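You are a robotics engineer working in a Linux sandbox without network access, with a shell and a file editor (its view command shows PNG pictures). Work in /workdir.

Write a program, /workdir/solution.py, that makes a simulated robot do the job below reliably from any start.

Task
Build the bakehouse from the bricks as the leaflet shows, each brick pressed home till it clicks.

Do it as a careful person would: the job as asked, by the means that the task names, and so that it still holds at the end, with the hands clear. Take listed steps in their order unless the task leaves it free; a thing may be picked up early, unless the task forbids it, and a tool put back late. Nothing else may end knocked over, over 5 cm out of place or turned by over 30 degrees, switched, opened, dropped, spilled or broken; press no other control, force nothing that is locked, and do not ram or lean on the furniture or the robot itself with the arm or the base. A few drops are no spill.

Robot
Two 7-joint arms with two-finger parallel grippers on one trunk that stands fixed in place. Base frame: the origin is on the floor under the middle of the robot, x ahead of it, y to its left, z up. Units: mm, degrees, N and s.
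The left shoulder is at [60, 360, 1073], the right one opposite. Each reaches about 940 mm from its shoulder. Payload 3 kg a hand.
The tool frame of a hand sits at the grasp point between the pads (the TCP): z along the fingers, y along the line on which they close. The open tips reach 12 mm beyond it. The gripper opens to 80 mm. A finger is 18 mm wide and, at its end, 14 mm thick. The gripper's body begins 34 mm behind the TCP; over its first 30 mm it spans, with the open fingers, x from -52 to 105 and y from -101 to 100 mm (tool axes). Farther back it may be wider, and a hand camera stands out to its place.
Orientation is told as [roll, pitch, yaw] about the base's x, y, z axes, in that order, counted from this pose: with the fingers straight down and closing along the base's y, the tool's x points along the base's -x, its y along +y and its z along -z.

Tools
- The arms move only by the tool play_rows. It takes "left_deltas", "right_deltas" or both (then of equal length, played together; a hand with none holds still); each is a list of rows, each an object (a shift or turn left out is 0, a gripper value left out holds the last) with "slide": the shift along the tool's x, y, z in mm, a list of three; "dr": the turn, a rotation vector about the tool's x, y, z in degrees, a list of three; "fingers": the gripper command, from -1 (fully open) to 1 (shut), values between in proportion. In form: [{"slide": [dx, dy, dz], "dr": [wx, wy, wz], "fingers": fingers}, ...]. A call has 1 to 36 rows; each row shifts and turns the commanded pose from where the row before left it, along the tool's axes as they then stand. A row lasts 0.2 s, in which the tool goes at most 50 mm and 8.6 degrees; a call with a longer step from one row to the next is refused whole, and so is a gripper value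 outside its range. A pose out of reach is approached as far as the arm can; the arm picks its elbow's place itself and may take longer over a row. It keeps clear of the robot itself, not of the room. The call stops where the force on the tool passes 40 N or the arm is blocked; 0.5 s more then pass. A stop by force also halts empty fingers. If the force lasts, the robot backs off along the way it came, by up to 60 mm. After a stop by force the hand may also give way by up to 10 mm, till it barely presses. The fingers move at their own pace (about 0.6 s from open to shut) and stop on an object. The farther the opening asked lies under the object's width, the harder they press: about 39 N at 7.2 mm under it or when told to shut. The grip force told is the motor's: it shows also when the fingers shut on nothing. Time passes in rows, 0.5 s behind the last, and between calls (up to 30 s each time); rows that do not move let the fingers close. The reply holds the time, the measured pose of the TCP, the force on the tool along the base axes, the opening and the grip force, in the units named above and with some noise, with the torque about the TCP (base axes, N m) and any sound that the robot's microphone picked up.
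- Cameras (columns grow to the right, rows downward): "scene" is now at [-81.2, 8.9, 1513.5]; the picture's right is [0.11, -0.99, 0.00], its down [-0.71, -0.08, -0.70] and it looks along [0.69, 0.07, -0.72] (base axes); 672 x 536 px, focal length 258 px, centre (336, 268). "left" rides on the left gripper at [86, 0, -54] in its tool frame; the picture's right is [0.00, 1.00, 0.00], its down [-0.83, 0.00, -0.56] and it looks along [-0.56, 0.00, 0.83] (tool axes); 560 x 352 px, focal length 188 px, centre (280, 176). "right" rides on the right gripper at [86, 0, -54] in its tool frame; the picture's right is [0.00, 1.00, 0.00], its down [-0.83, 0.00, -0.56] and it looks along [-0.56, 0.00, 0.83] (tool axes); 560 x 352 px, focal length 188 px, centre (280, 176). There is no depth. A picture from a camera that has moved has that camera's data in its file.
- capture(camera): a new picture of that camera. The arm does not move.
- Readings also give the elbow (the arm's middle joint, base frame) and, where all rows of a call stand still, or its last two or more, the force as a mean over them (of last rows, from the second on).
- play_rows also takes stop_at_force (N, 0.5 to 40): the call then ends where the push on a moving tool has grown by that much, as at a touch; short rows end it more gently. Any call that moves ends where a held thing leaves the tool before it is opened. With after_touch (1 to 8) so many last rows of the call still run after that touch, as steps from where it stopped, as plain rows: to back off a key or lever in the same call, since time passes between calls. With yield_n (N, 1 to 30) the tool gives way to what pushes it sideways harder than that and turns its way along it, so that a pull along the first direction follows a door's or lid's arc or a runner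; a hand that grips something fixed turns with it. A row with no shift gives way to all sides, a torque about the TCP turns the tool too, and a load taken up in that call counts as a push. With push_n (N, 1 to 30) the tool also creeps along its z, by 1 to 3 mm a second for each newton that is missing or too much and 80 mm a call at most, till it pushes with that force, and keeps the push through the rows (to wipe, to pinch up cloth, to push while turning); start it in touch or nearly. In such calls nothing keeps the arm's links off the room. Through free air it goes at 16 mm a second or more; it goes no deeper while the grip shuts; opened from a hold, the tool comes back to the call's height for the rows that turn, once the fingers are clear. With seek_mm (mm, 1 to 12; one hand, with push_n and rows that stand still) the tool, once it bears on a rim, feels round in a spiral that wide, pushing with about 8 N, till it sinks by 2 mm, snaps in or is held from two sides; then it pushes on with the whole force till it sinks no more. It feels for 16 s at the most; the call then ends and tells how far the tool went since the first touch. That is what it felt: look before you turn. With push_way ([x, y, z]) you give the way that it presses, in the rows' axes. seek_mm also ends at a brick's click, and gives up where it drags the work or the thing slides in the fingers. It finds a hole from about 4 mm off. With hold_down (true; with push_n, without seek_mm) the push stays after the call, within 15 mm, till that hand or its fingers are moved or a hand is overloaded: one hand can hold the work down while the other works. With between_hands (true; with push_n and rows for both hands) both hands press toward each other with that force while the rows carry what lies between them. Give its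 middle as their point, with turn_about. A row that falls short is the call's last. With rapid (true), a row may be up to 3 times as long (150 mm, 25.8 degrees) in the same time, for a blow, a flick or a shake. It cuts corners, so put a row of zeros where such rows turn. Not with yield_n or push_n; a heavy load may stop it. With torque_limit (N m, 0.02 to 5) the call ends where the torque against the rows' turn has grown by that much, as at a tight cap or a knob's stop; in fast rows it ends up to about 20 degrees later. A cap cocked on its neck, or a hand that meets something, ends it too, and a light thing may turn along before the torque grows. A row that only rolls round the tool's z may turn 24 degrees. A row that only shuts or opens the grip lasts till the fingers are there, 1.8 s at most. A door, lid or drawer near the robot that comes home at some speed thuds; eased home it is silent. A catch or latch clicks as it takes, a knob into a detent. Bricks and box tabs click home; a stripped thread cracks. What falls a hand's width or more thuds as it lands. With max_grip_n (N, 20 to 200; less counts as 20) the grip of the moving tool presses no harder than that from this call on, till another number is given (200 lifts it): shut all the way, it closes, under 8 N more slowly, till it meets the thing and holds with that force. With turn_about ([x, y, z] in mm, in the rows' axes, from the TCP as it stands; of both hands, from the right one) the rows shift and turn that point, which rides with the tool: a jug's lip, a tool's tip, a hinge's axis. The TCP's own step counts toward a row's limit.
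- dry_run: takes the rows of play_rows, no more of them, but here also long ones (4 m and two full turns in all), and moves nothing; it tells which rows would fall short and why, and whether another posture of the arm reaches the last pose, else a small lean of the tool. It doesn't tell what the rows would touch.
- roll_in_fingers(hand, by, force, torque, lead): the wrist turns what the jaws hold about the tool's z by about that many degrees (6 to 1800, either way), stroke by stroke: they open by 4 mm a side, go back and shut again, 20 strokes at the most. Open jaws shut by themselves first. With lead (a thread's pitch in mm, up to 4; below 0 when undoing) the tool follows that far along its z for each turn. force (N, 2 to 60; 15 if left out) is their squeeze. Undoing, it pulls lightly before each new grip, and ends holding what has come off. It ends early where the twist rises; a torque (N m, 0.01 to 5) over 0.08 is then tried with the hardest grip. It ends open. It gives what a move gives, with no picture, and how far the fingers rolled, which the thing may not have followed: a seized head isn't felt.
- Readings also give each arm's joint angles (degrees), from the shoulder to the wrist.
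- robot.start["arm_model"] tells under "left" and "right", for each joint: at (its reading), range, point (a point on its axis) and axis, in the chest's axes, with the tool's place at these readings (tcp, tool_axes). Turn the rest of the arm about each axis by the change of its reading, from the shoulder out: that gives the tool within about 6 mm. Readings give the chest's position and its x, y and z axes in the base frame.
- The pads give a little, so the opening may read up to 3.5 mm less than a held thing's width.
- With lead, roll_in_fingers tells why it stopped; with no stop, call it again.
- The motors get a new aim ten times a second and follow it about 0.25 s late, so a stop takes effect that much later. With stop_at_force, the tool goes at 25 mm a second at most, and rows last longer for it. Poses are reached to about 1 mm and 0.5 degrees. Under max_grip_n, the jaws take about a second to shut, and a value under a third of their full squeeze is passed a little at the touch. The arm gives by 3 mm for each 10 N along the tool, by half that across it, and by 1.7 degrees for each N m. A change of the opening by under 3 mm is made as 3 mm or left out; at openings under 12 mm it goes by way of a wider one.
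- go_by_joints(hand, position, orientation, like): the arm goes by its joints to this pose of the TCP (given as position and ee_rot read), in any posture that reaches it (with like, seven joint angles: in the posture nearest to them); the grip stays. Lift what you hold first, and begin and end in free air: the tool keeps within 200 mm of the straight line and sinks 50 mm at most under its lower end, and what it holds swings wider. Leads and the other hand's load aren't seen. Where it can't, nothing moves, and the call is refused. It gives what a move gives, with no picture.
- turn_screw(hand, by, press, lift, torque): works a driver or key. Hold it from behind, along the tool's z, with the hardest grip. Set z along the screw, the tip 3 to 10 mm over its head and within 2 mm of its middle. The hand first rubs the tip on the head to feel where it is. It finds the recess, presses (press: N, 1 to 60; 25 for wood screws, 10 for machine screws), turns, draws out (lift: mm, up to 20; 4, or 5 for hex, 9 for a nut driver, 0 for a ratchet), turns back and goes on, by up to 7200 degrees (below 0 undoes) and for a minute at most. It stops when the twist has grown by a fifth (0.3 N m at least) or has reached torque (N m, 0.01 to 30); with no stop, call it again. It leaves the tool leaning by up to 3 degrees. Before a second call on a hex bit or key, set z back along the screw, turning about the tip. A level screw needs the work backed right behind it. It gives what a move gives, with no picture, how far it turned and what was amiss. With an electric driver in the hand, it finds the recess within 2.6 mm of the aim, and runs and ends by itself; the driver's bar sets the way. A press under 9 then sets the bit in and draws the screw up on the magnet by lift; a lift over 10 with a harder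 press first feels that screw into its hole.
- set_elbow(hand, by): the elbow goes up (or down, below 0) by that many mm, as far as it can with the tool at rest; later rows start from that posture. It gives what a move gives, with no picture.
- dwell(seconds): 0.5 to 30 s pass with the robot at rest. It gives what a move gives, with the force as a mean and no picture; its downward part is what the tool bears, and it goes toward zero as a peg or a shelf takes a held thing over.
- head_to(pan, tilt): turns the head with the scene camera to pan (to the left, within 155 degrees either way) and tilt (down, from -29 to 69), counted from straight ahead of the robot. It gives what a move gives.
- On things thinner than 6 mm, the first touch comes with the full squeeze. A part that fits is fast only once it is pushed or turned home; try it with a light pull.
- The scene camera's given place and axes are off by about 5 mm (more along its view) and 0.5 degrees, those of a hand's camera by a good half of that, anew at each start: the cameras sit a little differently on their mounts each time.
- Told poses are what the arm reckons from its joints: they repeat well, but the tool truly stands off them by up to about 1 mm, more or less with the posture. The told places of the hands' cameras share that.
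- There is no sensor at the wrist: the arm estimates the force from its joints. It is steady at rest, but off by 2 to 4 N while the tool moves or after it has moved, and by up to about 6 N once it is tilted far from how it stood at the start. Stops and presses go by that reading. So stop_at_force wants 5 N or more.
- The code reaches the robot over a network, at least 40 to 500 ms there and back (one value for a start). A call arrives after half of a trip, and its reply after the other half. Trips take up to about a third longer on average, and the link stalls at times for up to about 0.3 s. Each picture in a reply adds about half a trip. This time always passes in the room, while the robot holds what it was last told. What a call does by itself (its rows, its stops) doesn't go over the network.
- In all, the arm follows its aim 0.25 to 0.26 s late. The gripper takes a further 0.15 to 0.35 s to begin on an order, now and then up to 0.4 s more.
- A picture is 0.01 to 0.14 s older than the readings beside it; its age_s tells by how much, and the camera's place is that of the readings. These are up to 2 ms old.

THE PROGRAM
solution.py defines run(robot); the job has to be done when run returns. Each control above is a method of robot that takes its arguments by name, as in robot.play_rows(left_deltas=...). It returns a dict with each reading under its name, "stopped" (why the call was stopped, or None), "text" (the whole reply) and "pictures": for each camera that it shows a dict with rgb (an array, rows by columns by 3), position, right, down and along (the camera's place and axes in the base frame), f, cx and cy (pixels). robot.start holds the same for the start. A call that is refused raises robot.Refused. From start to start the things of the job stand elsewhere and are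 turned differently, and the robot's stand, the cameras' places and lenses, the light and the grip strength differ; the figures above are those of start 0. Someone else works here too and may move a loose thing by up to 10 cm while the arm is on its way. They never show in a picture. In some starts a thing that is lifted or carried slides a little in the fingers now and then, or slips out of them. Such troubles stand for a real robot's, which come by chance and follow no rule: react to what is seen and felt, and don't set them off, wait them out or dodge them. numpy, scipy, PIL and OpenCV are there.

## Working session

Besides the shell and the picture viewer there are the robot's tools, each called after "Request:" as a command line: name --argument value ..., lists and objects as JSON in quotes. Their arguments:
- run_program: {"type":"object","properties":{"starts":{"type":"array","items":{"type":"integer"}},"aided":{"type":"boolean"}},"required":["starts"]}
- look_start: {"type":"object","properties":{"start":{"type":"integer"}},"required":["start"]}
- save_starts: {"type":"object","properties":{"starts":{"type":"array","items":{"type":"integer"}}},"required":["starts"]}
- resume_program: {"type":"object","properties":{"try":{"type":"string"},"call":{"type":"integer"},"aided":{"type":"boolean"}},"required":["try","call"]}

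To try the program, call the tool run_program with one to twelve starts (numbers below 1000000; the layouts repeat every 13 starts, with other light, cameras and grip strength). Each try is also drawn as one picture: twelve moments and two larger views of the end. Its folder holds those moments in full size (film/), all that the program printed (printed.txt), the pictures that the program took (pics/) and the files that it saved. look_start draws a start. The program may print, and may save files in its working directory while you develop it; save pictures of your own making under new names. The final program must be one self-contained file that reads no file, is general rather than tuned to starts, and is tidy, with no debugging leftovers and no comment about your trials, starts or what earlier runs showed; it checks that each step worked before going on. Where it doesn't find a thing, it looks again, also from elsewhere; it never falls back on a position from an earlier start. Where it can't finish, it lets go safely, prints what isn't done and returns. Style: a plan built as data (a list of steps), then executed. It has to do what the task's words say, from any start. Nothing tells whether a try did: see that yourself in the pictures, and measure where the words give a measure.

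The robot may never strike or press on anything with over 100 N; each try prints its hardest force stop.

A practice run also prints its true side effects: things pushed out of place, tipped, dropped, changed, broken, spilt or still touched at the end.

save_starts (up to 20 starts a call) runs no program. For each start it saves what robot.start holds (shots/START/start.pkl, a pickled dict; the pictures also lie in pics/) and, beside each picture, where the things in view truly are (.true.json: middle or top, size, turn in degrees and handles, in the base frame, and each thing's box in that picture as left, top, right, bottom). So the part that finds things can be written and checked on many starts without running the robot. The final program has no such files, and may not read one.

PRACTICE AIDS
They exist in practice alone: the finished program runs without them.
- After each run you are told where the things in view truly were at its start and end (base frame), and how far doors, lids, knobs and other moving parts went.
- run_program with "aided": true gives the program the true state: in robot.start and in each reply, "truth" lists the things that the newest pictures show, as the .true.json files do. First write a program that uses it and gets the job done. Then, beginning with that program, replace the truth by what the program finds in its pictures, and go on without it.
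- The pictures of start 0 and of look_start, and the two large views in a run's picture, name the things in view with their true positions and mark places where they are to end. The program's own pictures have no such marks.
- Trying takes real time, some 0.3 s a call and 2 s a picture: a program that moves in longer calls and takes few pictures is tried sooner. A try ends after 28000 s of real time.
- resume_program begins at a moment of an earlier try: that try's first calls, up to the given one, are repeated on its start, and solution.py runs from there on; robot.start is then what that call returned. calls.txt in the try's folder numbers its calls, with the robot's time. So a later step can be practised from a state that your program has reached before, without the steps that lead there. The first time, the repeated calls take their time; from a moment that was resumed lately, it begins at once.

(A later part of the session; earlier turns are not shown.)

```bash
cd /workdir; cat src/f_builder.py | sed -n 1,420p
```

```text
# ------------------------------------------------------------------------------------------
# Doing it

Load = namedtuple("Load", "item kind gripped at")  # the part's pose in the tool frame, at the grip and now
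Stray = namedtuple("Stray", "kind others")  # a part that is off the map, and the items that are surely not that part
IN_HAND, ROUND_IN_HAND, AS_GRIPPED = (3, 0.5, 2, 0.2, 4, 0.4), (3, 0.5, 2, 0, 0, 0), (3, 0.5, 0, 0, 0, 0)
SLID = 2.2  # a held part that seems this much lower than it was gripped has slid in the fingers
FIT_BIAS = 0.35  # rounded edges make a held part seem this much farther from the camera than it is
ON_SITE = (10, 10, 2, 0.5, 0.5, 5)
HOVER, READY = 32.0, 6.5  # heights of a part over its seat: clear of its neighbours, and just over the studs
LIGHT_PARTS = (BASE, ORANGE, WHITE, ARCH, GREY, RED)  # glare spoils their looks least
TRIES = 8
ON_TOP = 3.5  # a brick that stays this high over its seat stands on the studs, where pressing harder only tips it off
NUDGES = (0, 0, 1.3, -1.3)  # for each try at the studs, a shift along the pads, in which direction sight is least sure


class Builder:
    """Looks, grips, carries and presses."""

    def __init__(self, robot):
        self.robot = robot
        self.arms = [Arm(robot, side) for side in ("left", "right")]
        self.table = TableMap(0.0)
        self.planner = Planner(self.arms, self.table)
        self.surveys = 0
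        self.stray = None

    # Moving about

    def nearest_arm(self, place):
        return min(self.arms, key=lambda arm: norm(arm.shoulder - place))

    def travel(self, arm, goal, width=None):
        """Goes up, across and down to a goal, or to as low above it as is safe. The other arm makes room."""
        for other in self.arms:
            if other is not arm:
                self.park(other)
        self.cruise(arm, goal, width)

    def park(self, arm):
        if arm.twisted or norm(six(inv(arm.home) @ arm.aim)) > 10:
            self.cruise(arm, arm.home)

    def cruise(self, arm, goal, width=None):
        if arm.twisted:
            arm.straighten()
        obstacles = self.planner.obstacles()
        pieces = np.r_[hand_pieces(arm.width), hand_pieces(arm.width if width is None else width)]
        if arm.load:
            pieces = np.r_[pieces, [carry(arm.load.at, arm.load.kind.box)]]

        def safe_height(tool, z):
            z = max(z, self.table.height + 30 + tool[2, 3] - carry(tool, pieces)[..., 2].min())
            while z < self.table.height + 240 and obstacles.gap(at_height(tool, z), pieces) < 8:
                z += 4
            return z

        top = max(arm.aim[2, 3], goal[2, 3])
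        for tool in arm.route(arm.aim, goal, 12):
            top = safe_height(tool, top)
        arm.move(at_height(arm.aim, top), at_height(goal, top), at_height(goal, safe_height(goal, goal[2, 3])),
                 width=width)

    # Looking

    def house_cover(self, view, margin):
        base = self.planner.base
        things = [(BASE, base.pose)] + self.planner.house(base.pose, self.planner.built) if base else []
        return view.parts_cover(things, margin)

    def load_cover(self, view, arm):
        return view.cover([carry(view.tool @ arm.load.at, arm.load.kind.box)] if arm.load else [], 4)

    def base_has_moved(self, view, hidden):
        inner = view.cover([carry(self.planner.base.pose, corners((-68, 68), (-36, 36), (PLATE,)))]) & ~hidden
        return (inner & (view.family == TABLE)).sum() > 0.08 * inner.sum() + 40

    def note(self, view, arm):
        """Enters a picture in the map; returns the items in it with their sightings."""
        covered = self.load_cover(view, arm)
        if self.planner.base and self.base_has_moved(view, view.blind | covered):
            self.find_base(arm)
        seen = self.table.note(view, covered | self.house_cover(view, 5))
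        self.planner.identify()
        return seen

    def look_down(self, arm, place, height=175):
        self.travel(arm, arm.overhead(place, self.table.height + height), None if arm.load else SHUT)
        return arm.look()

    def survey(self, arm):
        """Looks over the arm's half of the table, from other places each time."""
        x, spread = ((730, 0), (680, 50), (790, -50))[self.surveys // 2 % 3]
        self.surveys += 1
        views = []
        for y in (450, 270, 90):
            views.append(self.look_down(arm, (x, arm.sign * (y + spread))))
            self.note(views[-1], arm)
        return views

    def get_bearings(self):
        """Finds the table and what is on it, and where each camera really sits."""
        views = [(View(self.robot.start["pictures"][arm.side], arm.mount, OPEN), arm) for arm in self.arms]
        for arm in self.arms:
            arm.straighten()
        self.planner.base, self.table.items = None, []
        self.table.height = self.find_table(views)
        for view, arm in views:
            self.note(view, arm)
        heights = []
        for arm in self.arms:
            views += [(view, arm) for view in self.survey(arm)]
            heights.append(self.calibrate(arm))
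        self.table.height, self.table.items = np.mean(heights), []
        for view, arm in views:
            view.use_mount(arm.mount)
            self.note(view, arm)
        self.planner.base = self.find(BASE)
        self.table.items.remove(self.planner.base)
        self.set_base(self.planner.base.pose)
        self.find_base(self.nearest_arm(self.planner.base.pose[:3, 3]))

    def find_table(self, views):
        heights = [height for view, _ in views if (height := gauge_table(view))]
        for (x, y), arm in product(((700, 160), (720, 330), (660, 250)), self.arms):
            if not heights:
                arm.move(arm.overhead((x, arm.sign * y), arm.aim[2, 3]), width=SHUT)
                views.append((arm.look(), arm))
                arm.move(arm.home)
                heights = [height for view, _ in views[-1:] if (height := gauge_table(view))]
        if not heights:
            raise Trouble("the base plate is nowhere to be seen")
        return np.mean(heights)

    def calibrate(self, arm):
        """Looks at one part from all round to find how the camera sits on the hand; returns the table's height."""
        def stations(item):
            obstacles = self.planner.obstacles()
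            return [tool for tool in arm.stations(item.pose[:3, 3])
                    if arm.reaches(tool, spare=5) and obstacles.gap(tool, hand_pieces(SHUT)) > 15]

        def merit(item):
            return len(stations(item)) + {BASE: 1, ORANGE: 0.6, WHITE: 0.5, RED: -1}.get(item.kind, 0)

        tried = []
        for _ in range(5):
            item = max((item for item in self.table.items if item.kind in LIGHT_PARTS and item not in tried),
                       key=merit, default=None)
            if item is None:
                break
            tried.append(item)
            sights, guess = [], item.pose
            for tool in stations(item):
                self.travel(arm, tool, SHUT)
                view = arm.look()
                fit = measure(view, [(item.kind, np.eye(4))], guess, view.blind, (10, 10, 10, 0.5, 0.5, 10), 25, 15)
                if fit and fit.misfit < 0.7:
                    sights.append((view, fit))
                    guess = level(fit.pose, guess[2, 3])
            if len(sights) >= 5:
                _, at, discord = solve_mount(sights, guess, 30)
                if discord < 1.5 and abs((height := self.touch(arm, item.kind, at)) - at[2, 3]) < 5:
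                    arm.mount = solve_mount(sights, at_height(at, height), 0.1)[0]
                    return height
            self.survey(arm)
        raise Trouble(f"the {arm.side} camera couldn't be calibrated")

    def touch(self, arm, kind, at):
        """The table's height, from a light touch on a part's studs."""
        top = kind.height + STUD_HEIGHT + TIP
        hand = arm.drawn_in(hand_pose(at[:3, 3] + (0, 0, top), heading(arm.aim)))
        self.travel(arm, shifted(hand, (0, 0, 20)), SHUT)
        arm.feel(shifted(hand, (0, 0, -9)))
        height = arm.tool[2, 3] - top
        arm.rise(40)
        return height

    def find(self, kind):
        """An item of a kind; where there is none, or it is in doubt, the table is searched again."""
        for least in (0.6, 0.45, 0.3, 0.1):
            self.planner.identify()
            for item in self.planner.items_of(kind):
                if item.belief(kind) > least:
                    return item
            for arm in self.arms:
                self.survey(arm)
        self.lose_track(kind, *self.planner.items_of(kind))
        raise Trouble(f"no {kind.name} is to be found")

    def lose_track(self, kind, *suspects):
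        self.stray = Stray(kind, [item for item in self.planner.loose if item.wanted and item not in suspects])

    def house_group(self):
        return [(BASE, np.eye(4))] + [(step.kind, step.at) for step in self.planner.built]

    def set_base(self, at):
        base = self.planner.base
        base.pose = level(at, self.table.height)
        self.table.mark(base.footprint)

    def find_base(self, arm):
        """Finds the base plate anew, with the house on it, wherever it may have been moved."""
        for height in (200, 240, 170):
            view = self.look_down(arm, self.planner.base.pose[:2, 3], height)
            hidden = view.blind | self.load_cover(view, arm)
            for patch in sorted(patches_of((view.family == GREENISH) & ~hidden), key=np.sum)[-1:]:
                middle = view.on_plane(pixels_of(patch), self.table.height + PLATE).mean(0)
                last = self.planner.base.pose
                guess = flat(*middle[:2], self.table.height, yaw_of(last))
                guess = match_outline(view, BASE, patch, hidden | (view.family > GREENISH), guess, 50, 90)
                stances = sorted(BASE.stances(guess), key=lambda at: abs(wrap(yaw_of(at) - yaw_of(last))))
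                fits = [measure(view, self.house_group(), at, hidden, ON_SITE)
                        for at in (stances if self.planner.built else stances[:1])]
                if any(fits):
                    return self.set_base(min(filter(None, fits), key=lambda fit: fit.misfit).pose)
        raise Trouble("the base plate can't be made out")

    def inspect(self, arm, item, hand, width):
        """Takes a close look at what the hand is about to touch. What doesn't stand out from its
        neighbours there is looked at from above; an item that shows in neither picture is forgotten."""
        self.travel(arm, backed_off(hand), width)
        view = arm.look()
        close = self.note(view, arm).get(item)
        if item is self.planner.base:
            house = self.measure_house(view, arm)
            self.find_base(arm) if house is None else self.set_base(house)
        elif close or item in self.note(self.look_down(arm, item.pose[:2, 3]), arm):
            guess, hidden = level(item.pose, self.table.height), view.blind | self.house_cover(view, 3)
            expected = view.parts_cover([(item.kind, guess)], 5) & (view.family != TABLE) & ~hidden
            fit = examine(view, item.kind, close.patch if close else expected, guess, hidden)
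            if close or norm((fit.pose - guess)[:2, 3]) < 5:
                item.pose = level(fit.pose, self.table.height)
        else:
            self.table.forget(item)

    def fit_load(self, view, kind, guess, leeway, prior, house=None):
        """Fits the held part in front of the pads and the house; returns its change from a prior, and the misfit."""
        behind = [] if house is None else [(other, house @ at) for other, at in self.house_group()]
        behind += [(PAD, view.tool @ pose((0, side * (kind.half[1] + 4.7), 0))) for side in (-1, 1)]
        fit = fit_looks(view, [(kind, np.eye(4))], view.tool @ guess, leeway, (2.2, 1.5, 1.0, 0.8, 0.7),
                        np.zeros_like(view.hand), behind, view.tool @ prior)
        return six(inv(view.tool @ prior) @ fit.pose), fit.misfit

    def measure_load(self, arm, view, house=None, lift=0.0):
        """Measures the held part in the fingers. Its height and tilt are those of the grip, unless it has slid.
        A round brick shows little of its distance, so the lift by which its seat seems too high is allowed for."""
        _, kind, gripped, at = arm.load
        change, misfit = self.fit_load(view, kind, at, ROUND_IN_HAND if kind is ROUND else IN_HAND, gripped, house)
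        if kind is ROUND:
            change[2] -= lift
            seeming = gripped @ pose((0, 0, lift + 0.4 * change[2]))
            if change[2] > -SLID:
                change = self.fit_load(view, kind, seeming, AS_GRIPPED, seeming, house)[0]
        if change[2] > -SLID:
            change *= (1, 1, 0, 0, 0, 1)
        at = shifted(gripped @ pose(change[:3], change[3:]), (0 if kind is ROUND else FIT_BIAS, 0, 0))
        arm.load = arm.load._replace(at=at)
        if misfit > 0.95:
            raise Trouble(f"the {kind.name} doesn't sit right in the fingers")

    def measure_house(self, view, arm):
        """The house's pose, fitted both from its outline and from where it last stood; None if it isn't there."""
        hidden, last = view.blind | self.load_cover(view, arm), self.planner.base.pose
        fits = [measure(view, self.house_group(), last, hidden, ON_SITE, radius) for radius in (15, 0)]
        return min(filter(None, fits), key=lambda fit: fit.misfit).pose if any(fits) else None

    def measure_seat(self, arm, goal):
        """Measures the house and the held part in one picture; returns the hand's pose with the part home."""
        view = arm.look()
        self.check_grip(arm)
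        house = self.measure_house(view, arm)
        if house is None:
            raise Trouble("the house isn't where it was")
        self.set_base(house)
        seat, height = shifted(house @ goal, (arm.tool - view.tool)[:3, 3]), self.table.height + goal[2, 3]
        self.measure_load(arm, view, house, seat[2, 3] - height)
        return level(seat, height) @ inv(arm.load.at)

    # Handling

    def check_grip(self, arm):
        if not arm.spans(arm.load.kind):
            raise Trouble(f"the {arm.load.kind.name} isn't held by its sides")

    def pick_up(self, arm, item, start, hand):
        kind = item.kind
        self.travel(arm, shifted(hand, (0, 0, 25)), opening(kind))
        if arm.feel(hand) and arm.tool[2, 3] > hand[2, 3] + 2.5:
            raise Trouble(f"the fingers met something beside the {kind.name}")
        arm.set_fingers(SHUT)
        if not arm.spans(kind):
            raise Trouble(f"the fingers didn't shut on the {kind.name}")
        off = six(inv(start) @ hand @ inv(arm.tool) @ start) * (1, 0, 1, 0, 1, 0)
        gripped = inv(hand) @ start @ pose(off[:3], off[3:])
        arm.load = Load(item, kind, gripped, gripped)
        self.table.forget(item)
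        arm.move(shifted(hand, (0, 0, 3)), shifted(hand, (0, 0, 35)))
        self.check_grip(arm)
        self.measure_load(arm, arm.look())

    def put_down(self, arm, goal):
        item, hand = arm.load.item, goal @ inv(arm.load.at)
        self.travel(arm, shifted(hand, (0, 0, 30)))
        self.note(arm.look(), arm)
        pieces = np.r_[hand_pieces(arm.width + 10), [carry(arm.load.at, item.kind.box)]]
        if self.planner.obstacles().gap(hand, pieces) < 1:
            raise Trouble(f"the spot for the {item.kind.name} isn't free")
        arm.feel(shifted(hand, (0, 0, -1.5)))
        item.pose = goal
        self.table.items.append(item)
        self.let_go(arm)

    def let_go(self, arm):
        """Eases the grip before it opens, as a part springs from a hard one."""
        arm.load = None
        arm.set_fingers(SHUT, squeeze=20)
        arm.set_fingers(arm.width + 2 * FINGER_ROOM + 0.5, squeeze=20)
        arm.rise(45)

    def drag(self, move):
        arm = move.arm
        self.travel(arm, shifted(move.hand, (0, 0, 20)), move.width)
        arm.feel(shifted(move.hand, (0, 0, -2)))
        arm.wipe([arm.aim] * 3)
        if not -7 < arm.tool[2, 3] - move.hand[2, 3] < 4:
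            raise Trouble(f"the fingers didn't come to rest on the {move.item.kind.name}")
        start = arm.tool
        arm.wipe(arm.way(arm.aim, shifted(arm.aim, move.shift), max(5, norm(move.shift) / 35)))
        move.item.pose = shifted(move.item.pose, (arm.tool - start)[:3, 3] * (1, 1, 0))
        arm.rise(45)
        if move.item is self.planner.base:
            self.set_base(move.item.pose)
            self.find_base(arm)

    # Building

    def line_up(self, arm, goal):
        """Brings the held part over its studs by sight, keeping off its neighbours.
        Returns the hand's pose with the part home, and the side on which there is room."""
        beside = [step.at[:3, 3] for step in self.planner.built if step.at[2, 3] + step.kind.height > goal[2, 3] + 1]
        away = (goal[:3, 3] - np.mean(beside, 0)) * (1, 1, 0) if beside else np.zeros(3)
        away = self.planner.base.pose[:3, :3] @ away / (norm(away) + 1e-9)
        self.travel(arm, shifted(self.planner.base.pose @ goal @ inv(arm.load.at), 1.5 * away + (0, 0, HOVER)))
        home = self.measure_seat(arm, goal)
        for _ in range(3):
            arm.move(at_height(shifted(home, 1.5 * away), arm.aim[2, 3]))
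            if arm.feel(shifted(home, 1.5 * away + (0, 0, READY + 1))):
                raise Trouble(f"the {arm.load.kind.name} met something on its way down")
            last, home = home, self.measure_seat(arm, goal)
            if norm(six(inv(last) @ home)) < 3:
                break
        return home, away

    @property
    def clicks(self):
        """How many parts are fast: each clicks once as it goes home, and pops if it comes loose."""
        return sum(arm.heard["click"] - arm.heard["pop"] for arm in self.arms)

    def is_on_studs(self, arm, goal, gap):
        """Whether a held part that hasn't clicked has gone onto its studs all the same, and not down beside them.
        A round brick may have tipped in the fingers, so it has to be seen on its seat."""
        if abs(gap) > LED_IN:
            return False
        view = arm.look()
        house = self.measure_house(view, arm)
        if house is None:
            return True
        seat = inv(view.tool) @ house @ goal
        if arm.load.kind is ROUND:
            return norm(self.fit_load(view, ROUND, seat, ROUND_IN_HAND, seat, house)[0]) < 3
        return norm((view.tool @ (seat - arm.load.at))[:2, 3]) < 4

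    def set_on(self, arm, goal):
        """Presses the held part onto its studs and lets go once they take it; returns how far over its seat it is.
        While it only stands on the studs, it is lifted and lined up anew."""
        kind, clicks = arm.load.kind, arm.heard["click"]
        for nudge in NUDGES:
            home, away = self.line_up(arm, goal)
            aside = 0.1 * away if away.any() else nudge * home[:3, 0]
            swing = (4 * away if away.any() else carry(flat(0, 0, 0, heading(home)), (3, 3, 0))) + (0, 0, 6)
            arm.settle(shifted(home, aside + (0, 0, READY)), swing)
            self.check_grip(arm)
            gap = arm.push_home(home[2, 3], ON_TOP if kind.height == BRICK else np.inf)
            if arm.heard["click"] > clicks or self.is_on_studs(arm, goal, gap):
                self.let_go(arm)
                return gap
            arm.rise(READY + 2 - gap)
            if not HOME < gap < 2 * STUD_HEIGHT:
                break
            if kind is ROUND and gap > LED_IN:  # its height in the fingers is felt better than seen
                felt = arm.load.at @ pose((0, 0, STUD_HEIGHT - gap))
                arm.load = arm.load._replace(gripped=felt, at=felt)
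        raise Trouble(f"the {kind.name} doesn't go onto its studs")

    def press(self, arm, local):
        """Presses on the house with shut fingers; returns how much too high they stayed."""
        self.inspect(arm, self.planner.base, self.planner.base.pose @ local, SHUT)
        hand = self.planner.base.pose @ local
        self.travel(arm, shifted(hand, (0, 0, 20)), SHUT)
        gap = arm.tool[2, 3] - hand[2, 3] if arm.feel(shifted(hand, (0, 0, 5.5))) else arm.push_home(hand[2, 3])
        arm.rise(40)
        return gap

    def make_fast(self, step, gap, clicks):
        """Presses on a part that has been let go, unless it has clicked and is home. Counts it as built in
        once it is home; returns how far over its seat it is."""
        for _ in range(2):
            pressing = self.planner.pressing(step, step.kind.crown)
            if pressing and (self.clicks <= clicks or abs(gap) > HOME):
                gap = self.press(*pressing)
        if abs(gap) < HOME:
            self.planner.built.append(step)
        return gap

    def build_in(self, move):
        """Carries a part to its place and makes sure that it is home; one that only rests there is gripped anew."""
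        arm, item, hand, start, goal, step = move
        grip, clicks = inv(start) @ hand, self.clicks
        for _ in range(3):
            self.pick_up(arm, item, start, start @ grip)
```

```bash
cd /workdir; sed -n 420,610p src/f_builder.py
```

```text
            self.pick_up(arm, item, start, start @ grip)
            gap = self.make_fast(step, self.set_on(arm, goal), clicks)
            if abs(gap) < HOME:
                return
            if not 0 < gap < 2 * STUD_HEIGHT:
                break
            start = shifted(self.planner.base.pose @ goal, (0, 0, gap))
        raise Trouble(f"the {step.kind.name} didn't stay on its studs")

    def firm_up(self):
        """While a click is missing, presses on the parts that lie open, the newest first, from end to end."""
        for step in 2 * self.planner.built[::-1]:
            for point in [*step.kind.ends, step.kind.crown]:
                if self.clicks < len(self.planner.built) and (pressing := self.planner.pressing(step, point)):
                    self.press(*pressing)

    def perform(self, move):
        """Makes a move. If it fails half way, its part counts as a stray."""
        if move.item.wanted and move.item is not self.planner.base:
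            self.lose_track(move.item.kind, move.item)
        if isinstance(move, Drag):
            self.drag(move)
        elif move.step:
            self.build_in(move)
        else:
            self.pick_up(move.arm, move.item, move.start, move.hand)
            self.put_down(move.arm, move.goal)
        self.stray = None

    def advance(self, step):
        """Makes one move toward a step, once a close look has borne the move out."""
        looks = []
        for _ in range(6):
            move = self.planner.next_move(self.find(step.kind))
            if move is None:
                self.table.items = [item for item in self.planner.loose if item.wanted and item.kind is not step.kind]
                for arm in self.arms:
                    self.survey(arm)
                raise Trouble(f"there is no way to get at the {step.kind.name}")
            if any(move.arm is look.arm and move.item is look.item and norm(six(inv(look.hand) @ move.hand)) < 25
                   for look in looks):
                self.planner.tried.append(move.hand)
                return self.perform(move)
            width = move.width if isinstance(move, Drag) else opening(move.item.kind)
            self.inspect(move.arm, move.item, move.hand, width)
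            looks.append(move)
        self.planner.tried += [look.hand for look in looks]
        raise Trouble(f"the looks at the {step.kind.name} don't agree")

    def build(self, step):
        if self.stray:
            self.retrieve()
        for _ in range(30):
            if any(done is step for done in self.planner.built):
                self.planner.tried.clear()
                return self.firm_up()
            self.advance(step)
        raise Trouble(f"the {step.kind.name} gets no nearer to its place")

    # Getting out of trouble

    def search(self, views):
        """Takes whatever may be the stray off the map, and sets up a search for it in some views."""
        kind, others = self.stray
        self.table.items = [item for item in self.planner.loose
                            if item in others or item.wanted and item.kind is not kind and item.belief(item.kind) > 0.5]
        parts = [(item.kind, item.pose) for item in self.planner.loose]
        return Search(views, kind, parts + self.planner.house(self.planner.base.pose, self.planner.built))

    def look_round(self, arm, place):
        """Close looks at a place from all round."""
        views = []
        for tool in arm.stations(place - (0, 0, 12)):
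            self.travel(arm, arm.drawn_in(tool), SHUT)
            views.append(arm.look())
        return views

    def stand_up(self, item, at):
        """Takes a fallen part to a free spot and turns it toward upright; returns where it then is."""
        rescue = self.planner.rescue(item.kind, at)
        if not rescue:
            raise Trouble(f"the {item.kind.name} lies where no grip gets at it")
        _, arm, hand, width, held = rescue
        self.planner.tried.append(hand)
        self.travel(arm, shifted(hand, (0, 0, 40)), width)
        arm.feel(hand)
        arm.set_fingers(SHUT)
        held = shifted(held, (inv(arm.tool) @ hand)[:3, 3])
        arm.load = Load(item, item.kind, held, held)
        arm.rise(40)
        goal = self.planner.shelf_for(arm, item)
        self.put_down(arm, goal)
        return carry(goal, item.kind.middle)

    def is_seated(self, kind, at):
        """Whether a stray sits in its own place on the house, and is or can be pressed home there."""
        step = self.planner.remaining[0]
        seats = [self.planner.base.pose @ seat for seat in kind.stances(step.at) if kind is step.kind]
        return (any(norm(six(inv(seat) @ at)) < 12 for seat in seats)
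                and abs(self.make_fast(step, np.inf, len(self.planner.built))) < HOME)

    def set_right(self, place):
        """Sees to it that what lies at a place stands upright on the table, and maps it as what it looks like.
        Tells whether it was surely the stray, which a part that had stood upright all along needn't be."""
        kind, others = self.stray
        for turns in range(5):
            arm = min(self.arms, key=lambda arm: abs(norm((place - arm.shoulder)[:2]) - 620))
            views = self.look_round(arm, place)
            at = self.search(views).locate(place)
            if at is None or self.is_seated(kind, at):
                return at is not None
            item = Item(Sighting(kind, level(at, self.table.height), 0.7, 100, None, False))
            if at[2, 2] > 0.99 and at[2, 3] < self.table.height + 4:
                self.table.items.append(item)
                others.append(item)
                for view in views:
                    self.note(view, arm)
                return turns > 0
            print(f"Standing the fallen {kind.name} up.")
            place = self.stand_up(item, at)
        raise Trouble(f"the {kind.name} doesn't stay upright")

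    def retrieve(self):
        """Searches the table and the house for the stray, however it lies."""
        self.find_base(self.nearest_arm(self.planner.base.pose[:3, 3]))
        views = [view for arm in self.arms for view in self.survey(arm)]
        for place in self.search(views).trace(self.planner.haunts()):
            if self.set_right(place):
                break
        self.stray = None

    def free_hand(self, arm):
        """Lifts a hand clear, looks at what is under it, and puts away what it still holds.
        A part that hangs askew in the fingers is kept low and put down at once."""
        if not arm.load and arm.width > 5:
            arm.set_fingers(SHUT if arm.reply[arm.side + "_finger_force"] > 15 else arm.width, squeeze=20)
            arm.set_fingers(min(arm.width + 8, OPEN))
        if not arm.load or arm.spans(arm.load.kind):
            arm.rise(40)
            if self.planner.base:
                self.note(self.look_down(arm, arm.aim[:2, 3]), arm)
        if arm.load:
            self.put_down(arm, self.planner.shelf_for(arm, arm.load.item))

    def recover(self):
        for arm, _ in product(self.arms, range(3)):
            try:
                if arm.load or arm.aim[2, 3] < self.table.height + 165:
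                    self.free_hand(arm)
            except Trouble as trouble:
                print(f"While recovering: {trouble}.")

    def withdraw(self, arm):
        """Leaves a hand empty and clear. What it still holds is lowered until it rests on something."""
        if arm.load:
            arm.feel(at_height(arm.aim, self.table.height + TIP))
            self.let_go(arm)
        self.park(arm)

    def persist(self, action, *arguments):
        """Does something, starting over after each trouble; tells whether it got done."""
        for _ in range(TRIES):
            try:
                action(*arguments)
                return True
            except Trouble as trouble:
                print(f"Trying again, since {trouble}.")
                self.recover()
        return False


def run(robot):
    builder = Builder(robot)
    if builder.persist(builder.get_bearings):
        for step in PLAN:
            if not builder.persist(builder.build, step):
                break
    for arm in builder.arms:
        builder.persist(builder.withdraw, arm)
    for step in builder.planner.remaining:
        print(f"Not done: step {step.number}, the {step.kind.name}.")
    if builder.clicks < len(builder.planner.built):
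        print(f"Not sure: {len(builder.planner.built) - builder.clicks} of the parts weren't heard to click.")
```

```bash
cd /workdir; cat src/c_arm.py
```

```text
# ------------------------------------------------------------------------------------------
# The arms

DOWN = pose(turn=(0, 180, 0))
OPEN, SHUT, TIP = 80.0, 0.0, 12.5
ROW_SHIFT, ROW_TURN, ROWS_PER_CALL = 40.0, 8.0, 36
PUSHES = (15, 27, 31)
HOME, ENGAGED, LED_IN = 1.5, 2.2, 3.4  # a part less high than this over its seat is home, fast, or over its studs


class Trouble(Exception):
    """A move or a check failed; the step may be tried again."""


def hand_pose(xyz, yaw, tilt=0.0):
    """At yaw 0 the camera is on the robot's side of the fingers; a tilt raises the camera."""
    return flat(*xyz, yaw) @ pose(turn=(0, tilt, 0)) @ DOWN


def heading(tool):
    return np.degrees(np.arctan2(-tool[1, 0] - tool[0, 1], tool[1, 1] - tool[0, 0]))


def yaw_and_lean(tool):
    """Splits a hand's orientation into a turn about the vertical and a lean in the turned axes."""
    return heading(tool), six(flat(0, 0, 0, -heading(tool)) @ tool @ DOWN)[3:]


class Arm:
    """One arm with its gripper and its camera. aim is the pose that it was last told, load what it holds."""

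    WRIST_REACH, ROLL_MIDDLE, ROLL_RANGE = 714.0, -45.0, 152.0

    def __init__(self, robot, side):
        self.robot, self.side = robot, side
        self.sign = 1 if side == "left" else -1
        self.shoulder = np.add(robot.start["chest position"], (60, 360 * self.sign, 0))
        self.home = hand_pose(self.shoulder + (580, 120 * self.sign, -100), -33 * self.sign)
        self.mount, self.load, self.balked = np.eye(4), None, False
        self.reply, self.heard = robot.start, Counter()
        self.aim = self.tool

    def call(self, control, **arguments):
        """Uses a control of the robot, keeps its readings and counts the sounds."""
        try:
            self.reply = {**self.reply, **getattr(self.robot, control)(**arguments)}
        except self.robot.Refused as refusal:
            self.aim = self.tool
            raise Trouble(f"the {self.side} arm refused a move ({refusal})") from None
        for line in self.reply["text"].splitlines():
            if "heard" in line:
                self.heard.update({sound: line.count(sound) for sound in ("click", "pop")})

    @property
    def tool(self):
        turn = Rotation.from_euler("xyz", self.reply[self.side + "_ee_rot"], degrees=True)
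        return pose(self.reply[self.side + "_position"], turn.as_rotvec(degrees=True)) @ DOWN

    @property
    def width(self):
        return self.reply[self.side + "_width"]

    def spans(self, kind):
        """Whether the fingers stand as far apart as when they grip a part by its sides."""
        return abs(self.width - (2 * kind.half[1] - 0.8)) < 2

    @property
    def give(self):
        """How far the hand gives way for each newton from below: in the tool, and about shoulder and elbow."""
        tool, up = self.tool, np.array([0, 0, 1.0])
        give = 0.15 * (up + tool[2, 2] * tool[:3, 2])
        for pivot, stiffness in ((self.shoulder, 2.6e6), (self.reply[self.side + "_elbow"], 2.1e6)):
            lever = tool[:3, 3] - pivot
            give += np.cross(np.cross(lever, up), lever) / stiffness
        return give

    @property
    def twisted(self):
        """Whether the arm has drifted out of its natural posture, in which no joint nears its end."""
        joints = self.reply[self.side + "_joint angles"]
        return (self.balked or joints[1] < 3 or abs(joints[4]) > 110
                or abs(joints[0] + self.sign * self.azimuth(self.aim[:3, 3])) > 70)

    def azimuth(self, points):
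        return np.degrees(np.arctan2(points[..., 1] - self.shoulder[1], points[..., 0] - self.shoulder[0]))

    def roll(self, tool, shifts=0):
        """How far the last joint stands from the middle of its range."""
        return wrap(self.sign * (heading(tool) - self.azimuth(tool[:3, 3] + shifts)) - self.ROLL_MIDDLE)

    def spare_reach(self, tool, shifts=0):
        flange = tool[:3, 3] + shifts - 207 * tool[:3, 2] - self.shoulder
        along = flange @ tool[:3, 2]
        return self.WRIST_REACH - np.hypot(np.sqrt((flange ** 2).sum(-1) - along ** 2) - 88, along)

    def reaches(self, tool, shifts=0, spare=0):
        """Whether the arm can take a pose, or that pose under each of several shifts."""
        return (self.spare_reach(tool, shifts) >= spare) & (abs(self.roll(tool, shifts)) <= self.ROLL_RANGE - spare / 2)

    def drawn_in(self, tool):
        """The pose, shifted toward the shoulder if it lies beyond reach."""
        inward = np.r_[(self.shoulder - tool[:3, 3])[:2], 0]
        while self.spare_reach(tool) < 0:
            tool = shifted(tool, 2 * inward / norm(inward))
        return tool

    def way(self, start, goal, step=ROW_SHIFT):
        """Poses from start to goal, one a row, turning the way that the last joint allows."""
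        (yaw, lean), (_, last_lean) = yaw_and_lean(start), yaw_and_lean(goal)
        swing = self.azimuth(goal[:3, 3]) - self.azimuth(start[:3, 3])
        turn = self.sign * (self.roll(goal) - self.roll(start)) + swing
        shift = goal[:3, 3] - start[:3, 3]
        count = int(max(norm(shift) / step, np.hypot(turn, norm(last_lean - lean)) / ROW_TURN)) + 1
        return [flat(*(start[:3, 3] + s * shift), yaw + s * turn) @ pose(turn=lean + s * (last_lean - lean)) @ DOWN
                for s in np.arange(1, count + 1) / count]

    def route(self, start, goal, step=ROW_SHIFT):
        """The way from start to goal, bent toward the shoulder where it would lead beyond reach."""
        poses = [start]
        for tool in self.way(start, goal, step):
            poses += self.way(poses[-1], self.drawn_in(tool), step + 5)
        return poses[1:]

    def play(self, poses, width=None, pressing=False, **options):
        """Runs through poses, one a row; tells whether the hand ended where it was aimed."""
        rows = []
        for goal in poses[:ROWS_PER_CALL]:
            step = six(inv(self.aim) @ goal).round(3)
            rows.append({"slide": step[:3].tolist(), "dr": step[3:].tolist()})
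            self.aim = goal
        if width is not None:
            rows[0]["fingers"] = float(np.clip(1 - width / 40, -1, 1))
        self.call("play_rows", **{self.side + "_deltas": rows}, **options)
        off = six(inv(self.aim) @ self.tool)
        done = not self.reply["stopped"] and (pressing or norm(off[:3]) < 2.5 and norm(off[3:]) < 1.5)
        if not done:
            self.aim = self.tool
        if self.load and self.width < 5:
            lost, self.load = self.load.kind, None
            raise Trouble(f"the {lost.name} has left the fingers")
        return done

    def move(self, *goals, width=None):
        """Goes through free air by way of the goals; falling a little short is made up for once."""
        poses = self.route(self.aim, goals[0])
        for goal in goals[1:]:
            poses += poses[-1:] + self.route(poses[-1], goal)
        for first in range(0, len(poses), ROWS_PER_CALL):
            batch = poses[first:first + ROWS_PER_CALL]
            if self.play(batch, width):
                continue
            if not self.reply["stopped"] and norm(six(inv(batch[-1]) @ self.aim)) < 40:
                self.play(self.way(self.aim, batch[-1]))
            if self.reply["stopped"] or norm(six(inv(batch[-1]) @ self.tool)) > 6:
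                self.balked = not self.reply["stopped"]
                raise Trouble(f"the {self.side} hand didn't get where it was sent")

    def unwind(self, high):
        """Goes up to a pose's height and in toward it. Meanwhile the wrist is kept from bending back to its stop and,
        once there is room, turned round the forearm until it bends the natural way."""
        for _ in range(24):
            *_, twist, bend, roll = self.reply[self.side + "_joint angles"]
            x, _, z = high[:3, 3] + (80, 0, 0) - self.aim[:3, 3]
            if z < 5 and x > -5 and abs(twist) < 50:
                break
            wrist = flat(0, 0, 0, self.sign * roll)
            turn = wrist[:3, 1] * np.clip(25 * (abs(twist) > 50) - bend, 0, 16)
            if z < 5 and bend > 10:
                turn += self.sign * (wrist @ pose(turn=(0, -bend, 0)))[:3, 2] * np.clip(twist, -20, 20)
            shift = np.array([np.clip(x, -60, 0) * (z < 65), 0, np.clip(z, 0, 60)])
            self.play([shifted(self.aim, s * shift) @ pose(turn=s * turn) for s in (0.25, 0.5, 0.75, 1)])
        if self.tool[2, 3] < high[2, 3] - 40:
            raise Trouble(f"the {self.side} hand didn't get clear of the table")

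    def straighten(self):
        """Takes the natural posture, high over the table. An empty hand swings home by its joints for that."""
        high = shifted(self.home, (0, 0, 0 if self.load else 60))
        self.unwind(high)
        if self.load:
            self.call("set_elbow", hand=self.side, by=200)
        else:
            self.call("go_by_joints", hand=self.side, position=high[:3, 3].tolist(),
                      orientation=[0, 0, heading(high)], like=[-12, 15, 0, 110, 0, 55, -45])
        self.aim, self.balked = self.tool, False
        if not self.load:
            self.move(self.home)

    def feel(self, goal):
        """Goes down to a goal, the last bit slowly; tells whether the hand touched something on the way."""
        self.aim = self.tool
        near = shifted(goal, (0, 0, np.clip(self.aim[2, 3] - goal[2, 3], 0, 6)))
        poses = self.way(self.aim, near, 5) + self.way(near, goal, 2)
        for first in range(0, len(poses), ROWS_PER_CALL):
            if not self.play(poses[first:first + ROWS_PER_CALL], stop_at_force=7):
                break
        if not self.reply["stopped"] and norm(six(inv(goal) @ self.tool)) > 6:
            raise Trouble(f"the {self.side} hand didn't get all the way down")
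        return bool(self.reply["stopped"])

    def settle(self, goal, swing):
        """Gets to a nearby goal precisely. The joints stick on small steps, so every try swings out first."""
        aim = goal @ inv(self.tool) @ self.aim
        for _ in range(5):
            out = shifted(aim, swing) @ flat(0, 0, 0, 2)
            if not self.play([out, out, aim, aim]) and self.reply["stopped"]:
                raise Trouble(f"the {self.side} hand met something")
            miss = six(inv(self.tool) @ goal)
            if norm(miss[:3]) < 0.3 and norm(miss[3:]) < 0.35:
                return
            aim = aim @ pose(0.8 * miss[:3], 0.8 * miss[3:])

    def bear(self, rest, force):
        """Presses straight down with a force, or eases off at 0. rest is the aim at which the hand just touches.
        Tells whether the arm still follows its aim, and hasn't given way by itself."""
        touch, goal = (shifted(rest, -push * self.give) for push in (0, force))
        poses = self.way(self.aim, touch, 2.5) if self.aim[2, 3] > touch[2, 3] else []
        poses += self.way(poses[-1] if poses else self.aim, goal, 2.5)
        if not self.play(poses + [goal] * 2, pressing=True):
            return False
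        expected = (self.tool[2, 3] - goal[2, 3]) / self.give[2]
        if expected > 10 and self.reply[self.side + "_wrist_force"][2] < 0.4 * expected:
            self.aim = self.tool
            return False
        return True

    def wipe(self, poses):
        """Runs through poses while pressing lightly downward."""
        self.play(poses, push_n=7, push_way=(-self.aim[2, :3]).tolist())
        self.aim = self.tool

    def rub(self, rest):
        """Eases off and, unless the part then drops in, circles outward so that the studs find their way in."""
        middle = shifted(rest, -4.5 * self.give)
        spiral = [shifted(middle, radius * np.array([np.cos(angle), np.sin(angle), 0]))
                  for radius, angle in zip(np.linspace(0.7, 2.2, 33), np.linspace(0, 6 * np.pi, 33))]
        self.bear(rest, 4.5)
        return self.tool[2, 3] < rest[2, 3] - 2 or self.play(spiral + [middle] * 2, pressing=True)

    def push_home(self, height, stuck=np.inf):
        """Presses until it clicks with the hand at a height, or as hard as is safe, and eases off again; if the hand
        stays as high as stuck, only lightly. A held part that rests on the studs is rubbed round and pressed anew.
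        Returns how far over that height the hand stayed."""
        clicks, seat = self.heard["click"], shifted(self.aim, (0, 0, height - self.tool[2, 3]))

        def gap():
            return self.tool[2, 3] - height

        def rest():
            return shifted(seat, (0, 0, gap()))

        def press(touch):
            for force in PUSHES:
                if not self.bear(touch, force):
                    return False
                if not (ENGAGED if self.heard["click"] > clicks else -LED_IN) < gap() < stuck:
                    break
                touch = rest()
            return True

        bearing = press(shifted(seat, (0, 0, 1)))
        if bearing and self.load and self.heard["click"] == clicks and ENGAGED < gap() < STUD_HEIGHT + 0.9:
            bearing = self.rub(rest()) and press(rest())
        if bearing:
            self.bear(rest(), 0)
        return gap()

    def rise(self, height):
        self.move(shifted(self.aim, (0, 0, height)))

    def set_fingers(self, width, squeeze=200):
        self.play([self.aim], width, max_grip_n=squeeze)

    def look(self):
        self.call("capture", camera=self.side)
        return View(self.reply["pictures"][self.side], self.mount, self.width)

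    def overhead(self, place, height):
        """The pose from which the camera looks straight down on a place, or as nearly as the arm reaches."""
        yaw, distance = self.azimuth(np.asarray(place)), max(norm(place - self.shoulder[:2]) - 40, 610)
        return self.drawn_in(hand_pose(carry(flat(*self.shoulder[:2], height, yaw), (distance, 0, 0)), yaw + 180, 35))

    def stations(self, place):
        """Poses from which the camera sees what stands on a place from all round."""
        turns = ((-135, 30), (-140, 0), (-90, 30), (-45, 0), (0, 30), (45, 0), (140, 0))
        poses = [hand_pose(place + (0, 0, 12), self.azimuth(place) + self.sign * (roll + self.ROLL_MIDDLE), tilt)
                 @ pose((10, 0, -65 - tilt)) for roll, tilt in turns]
        return [tool for tool in poses if self.spare_reach(tool) < 290]
```

```bash
cd /workdir; cat seg.py; ls runs | tail -15; ls runs/044_start239 | head -30; cat probes/dbg.py
```

```text
import sys,re
# usage: seg.py run_start built [maxlines] : log lines of the step with that many parts built
f=open(f'runs/{sys.argv[1]}/log.txt').read().split('\n')
on=False;out=[]
for l in f:
    m=re.match(r'STATE c\d+ built (\d+)',l)
    if m: on=int(m.group(1))==int(sys.argv[2])
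    if on:
        l=re.sub(r" J \[.*?\]","",l); l=re.sub(r" t [\d.]+ cpu \d+","",l); l=re.sub(r'\s+',' ',l)
        out.append(l[:210])
pat=sys.argv[3] if len(sys.argv)>3 else '.'
print('\n'.join(l for l in out if re.search(pat,l)))
041_start232
042_start225
043_start224
044_start234
044_start235
044_start236
044_start237
044_start238
044_start239
044_start240
044_start241
044_start242
044_start243
044_start244
044_start245
calls.txt
film
film.png
log.txt
pics
printed.txt
s0054.pkl
s0067.pkl
s0081.pkl
s0092.pkl
s0103.pkl
s0134.pkl
s0164.pkl
s0192.pkl
s0215.pkl
s0238.pkl
s0258.pkl
s0283.pkl
s0316.pkl
s0349.pkl
s0554.pkl
s0758.pkl
s0809.pkl
s0946.pkl
s1076.pkl
s1098.pkl
s1121.pkl
s1143.pkl
solution.py
v000.pkl
import pickle, time, traceback, os, io
np.set_printoptions(precision=2, suppress=True, linewidth=200)
LOG = open('log.txt', 'w')
def log(*a):
    print(*a, file=LOG, flush=True)
G = dict(n=0, truth={}, b=None, calls=0)
_call = Arm.call
def _c(self, control, **a):
    G['calls'] += 1
    _call(self, control, **a)
    if control == 'capture': G['truth'] = self.reply.get('truth') or []
    elif control != 'play_rows': log('   call', control, self.side, self.tool[:3, 3], self.reply['stopped'])
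    if control != 'play_rows':
        for l in self.reply['text'].splitlines():
            if 'heard' in l: log('   SOUND', l)
Arm.call = _c
_look0 = Arm.look
def _look(self):
    v = _look0(self)
    r, b = self.reply, G['b']
    pickle.dump(dict(pic=r['pictures'][self.side], width=self.width, side=self.side, truth=r.get('truth'), mount=self.mount,
                     load=self.load and (self.load.kind.name, self.load.at, self.load.gripped), table=b.table.height, built=len(b.planner.built),
                     base=b.planner.base and b.planner.base.pose, tool=self.tool), open(f"v{G['n']:03d}.pkl", 'wb'))
    odd = [(t['name'][:22], t['centre'], t['tilt']) for t in G['truth'] if t.get('tilt', 0) > 1 and ('brick' in t['name'] or 'plate' in t['name'])]
    log(f"  look v{G['n']:03d} c{G['calls']} {self.side} at", self.tool[:3, 3], round(heading(self.tool)), 't', r['t'], 'cpu', round(time.process_time()), 'J', np.round(self.reply[self.side + '_joint angles']).astype(int).tolist(), *(['TILTED', odd] if odd else []))
    G['n'] += 1
    return v
Arm.look = _look
_play = Arm.play
def _p(self, poses, width=None, pressing=False, **o):
    try: ok = _play(self, poses, width, pressing, **o)
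    except Trouble:
        log(f"   play c{G['calls']} RAISED at", self.tool[:3, 3], self.reply['stopped']); raise
    r = self.reply
    extra = [l for l in r['text'].splitlines() if 'heard' in l or 'reach' in l or 'left the' in l]
    if o or not ok or extra or pressing:
        log(f"   {'bear' if pressing else 'play'} c{G['calls']}", self.side[0], len(poses), {k: v for k, v in o.items() if k != 'push_way'} or '', 'at', self.tool[:3, 3], 'off', six(inv(poses[-1]) @ self.tool), 'F', r[self.side + '_wrist_force'], 'w', self.width, (r['stopped'] or '')[:70], extra or '')
    return ok
Arm.play = _p
def wrap_fn(name, show):
    f = globals()[name]
    def g(*a, **k):
        r = f(*a, **k); show(r, *a); return r
    globals()[name] = g
def near_truth(at):
    ts = [t for t in G['truth'] if 'centre' in t]
    if not ts: return ''
    t = min(ts, key=lambda t: norm(np.array(t['centre'][:2]) - at[:2, 3]))
    return f"| {t['name'][:26]} {t['centre']} {t['yaw']}"
wrap_fn('solve_mount', lambda r, *a: log('  mount', six(r[0]), 'target', six(r[1]), 'discord', round(r[2], 2), len(a[0])))
wrap_fn('measure', lambda r, *a: log('  measure', a[1][0][0].name, *((six(r.pose), round(r.misfit, 2)) if r else [None])))
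wrap_fn('examine', lambda r, *a: log('  examine x ->', a[1].name, six(r.pose), round(r.misfit, 2), near_truth(r.pose)))
def wrap_m(cls, name, before=None, after=None):
    f = getattr(cls, name)
    def g(*a, **k):
        if before: before(*a)
        r = f(*a, **k)
        if after: after(r, *a)
        return r
    setattr(cls, name, g)
def _shared(b):
    d = {'robot': b.robot, 'UNKNOWN': UNKNOWN}
    d.update({f'K{i}': k for i, k in enumerate(KINDS)}); d.update({f'S{i}': k for i, k in enumerate(PLAN)})
    d.update({c.__name__: c for c in (Builder, Arm, TableMap, Planner, Item, Load)})
    return d
def _plain(b):
    kn = lambda k: k.name
    item = lambda i: dict(votes={kn(k): v for k, v in i.votes.items()}, poses=i.poses, kind=kn(i.kind), pose=i.pose)
    return dict(height=b.table.height, top=b.table.top, items=[item(i) for i in b.table.items], base=item(b.planner.base), built=len(b.planner.built),
                arms=[dict(aim=a.aim, mount=a.mount, heard=a.heard) for a in b.arms], surveys=b.surveys, n=G['n'], calls=G['calls'])
def _restore(b, d):
    K = {k.name: k for k in KINDS + [UNKNOWN]}
    def item(x):
        i = Item(Sighting(K[x['kind']], x['pose'], 0.9, 300, None, False))
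        i.votes, i.poses = Counter({K[k]: v for k, v in x['votes'].items()}), x['poses']
        return i
    b.table.height, b.table.top, b.table.items = d['height'], d['top'], [item(x) for x in d['items']]
    b.planner.base, b.planner.built = item(d['base']), PLAN[:d['built']]
    for a, x in zip(b.arms, d['arms']): a.aim, a.mount, a.heard = x['aim'], x['mount'], x['heard']
    b.surveys = d['surveys']
    G.update(n=d['n'], calls=d['calls'])
def _state(b, *a):
    pickle.dump(_plain(b), open(f"s{G['calls']:04d}.pkl", 'wb'))
    log(f"STATE c{G['calls']} built {len(b.planner.built)} next {b.planner.remaining[0].kind.name}")
def _map(b):
    log('MAP', round(b.table.height, 2), [(i.kind.name, i.pose[:2, 3].round().tolist(), round(float(i.belief(i.kind)), 2), int(i.wanted)) for i in b.table.items])
wrap_m(Builder, '__init__', after=lambda r, b, *a: G.update(b=b))
wrap_m(Builder, 'advance', before=_state)
wrap_m(Builder, 'perform', before=lambda b, m: log('PERFORM', type(m).__name__, m.arm.side, m.item.kind.name, six(m.item.pose)[[0, 1, 5]], 'tilt', round(norm(yaw_and_lean(m.hand)[1])), m.shift if isinstance(m, Drag) else ('step' if m.step else six(m.goal)[[0, 1, 5]])))
wrap_m(Builder, 'measure_load', after=lambda r, b, arm, *a: log('  load', six(inv(arm.load.gripped) @ arm.load.at), G.get('misfit')))
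wrap_fn('fit_looks', lambda r, *a: G.update(misfit=round(float(r.misfit), 2)))
wrap_m(Builder, 'measure_seat', after=lambda r, b, arm, *a: (G.update(home=r), log('  seat: part off', six(inv(r @ arm.load.at) @ arm.tool @ arm.load.at))))
wrap_m(Builder, 'is_on_studs', after=lambda r, *a: log('  on studs', r))
wrap_m(Arm, 'straighten', before=lambda arm: log('  SWING', arm.side, arm.balked, arm.reply[arm.side + '_joint angles']))
wrap_m(Builder, 'get_bearings', after=lambda r, b: _map(b))
wrap_m(Builder, 'recover', after=lambda r, b: _map(b))
wrap_m(Builder, 'touch', after=lambda r, b, arm, kind, at: log('  TOUCH', arm.side, kind.name, round(r, 2), 'seen', round(at[2, 3], 2)))
wrap_m(Builder, 'press', before=lambda b, arm, local: log(' PRESS', arm.side, local[:3, 3]))
wrap_m(Arm, 'settle', after=lambda r, arm, goal, sw: log('  settled', six(inv(arm.tool) @ goal)))
def _pushed(r, arm, height, *a):
    log('  PUSHED gap', round(r, 2), 'clicked', arm.heard['click'] > G['clicks'], *((arm.load.kind.name, 'tool off home', six(inv(G['home']) @ arm.tool)) if arm.load else ('bare',)))
wrap_m(Arm, 'push_home', before=lambda arm, *a: G.update(clicks=arm.heard['click']), after=_pushed)
wrap_m(Arm, 'rub', before=lambda arm, *a: log('  RUB', *a[1:]))
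_print = print
def print(*a, **k):
    _print(*a, **k)
    if 'file' not in k: _print('!!', *a, file=LOG, flush=True)
_run = run
def run(robot):
    try:
        if robot.start['t'] > 0:
            words = open('/workdir/resume.txt').read().split()
            d = pickle.load(open(words[0], 'rb'))
            def _again(b):
                _restore(b, d)
                if words[1:]:
                    b.planner.identify()
                    b.lose_track(globals()[words[1]], *b.planner.items_of(globals()[words[1]]))
                    for a in b.arms: a.aim = a.tool
            Builder.get_bearings = _again
        _run(robot)
        log('END calls', G['calls'], 'cpu', round(time.process_time()))
    except Exception:
        log(traceback.format_exc()); _print('CRASH', traceback.format_exc().splitlines()[-1])
```

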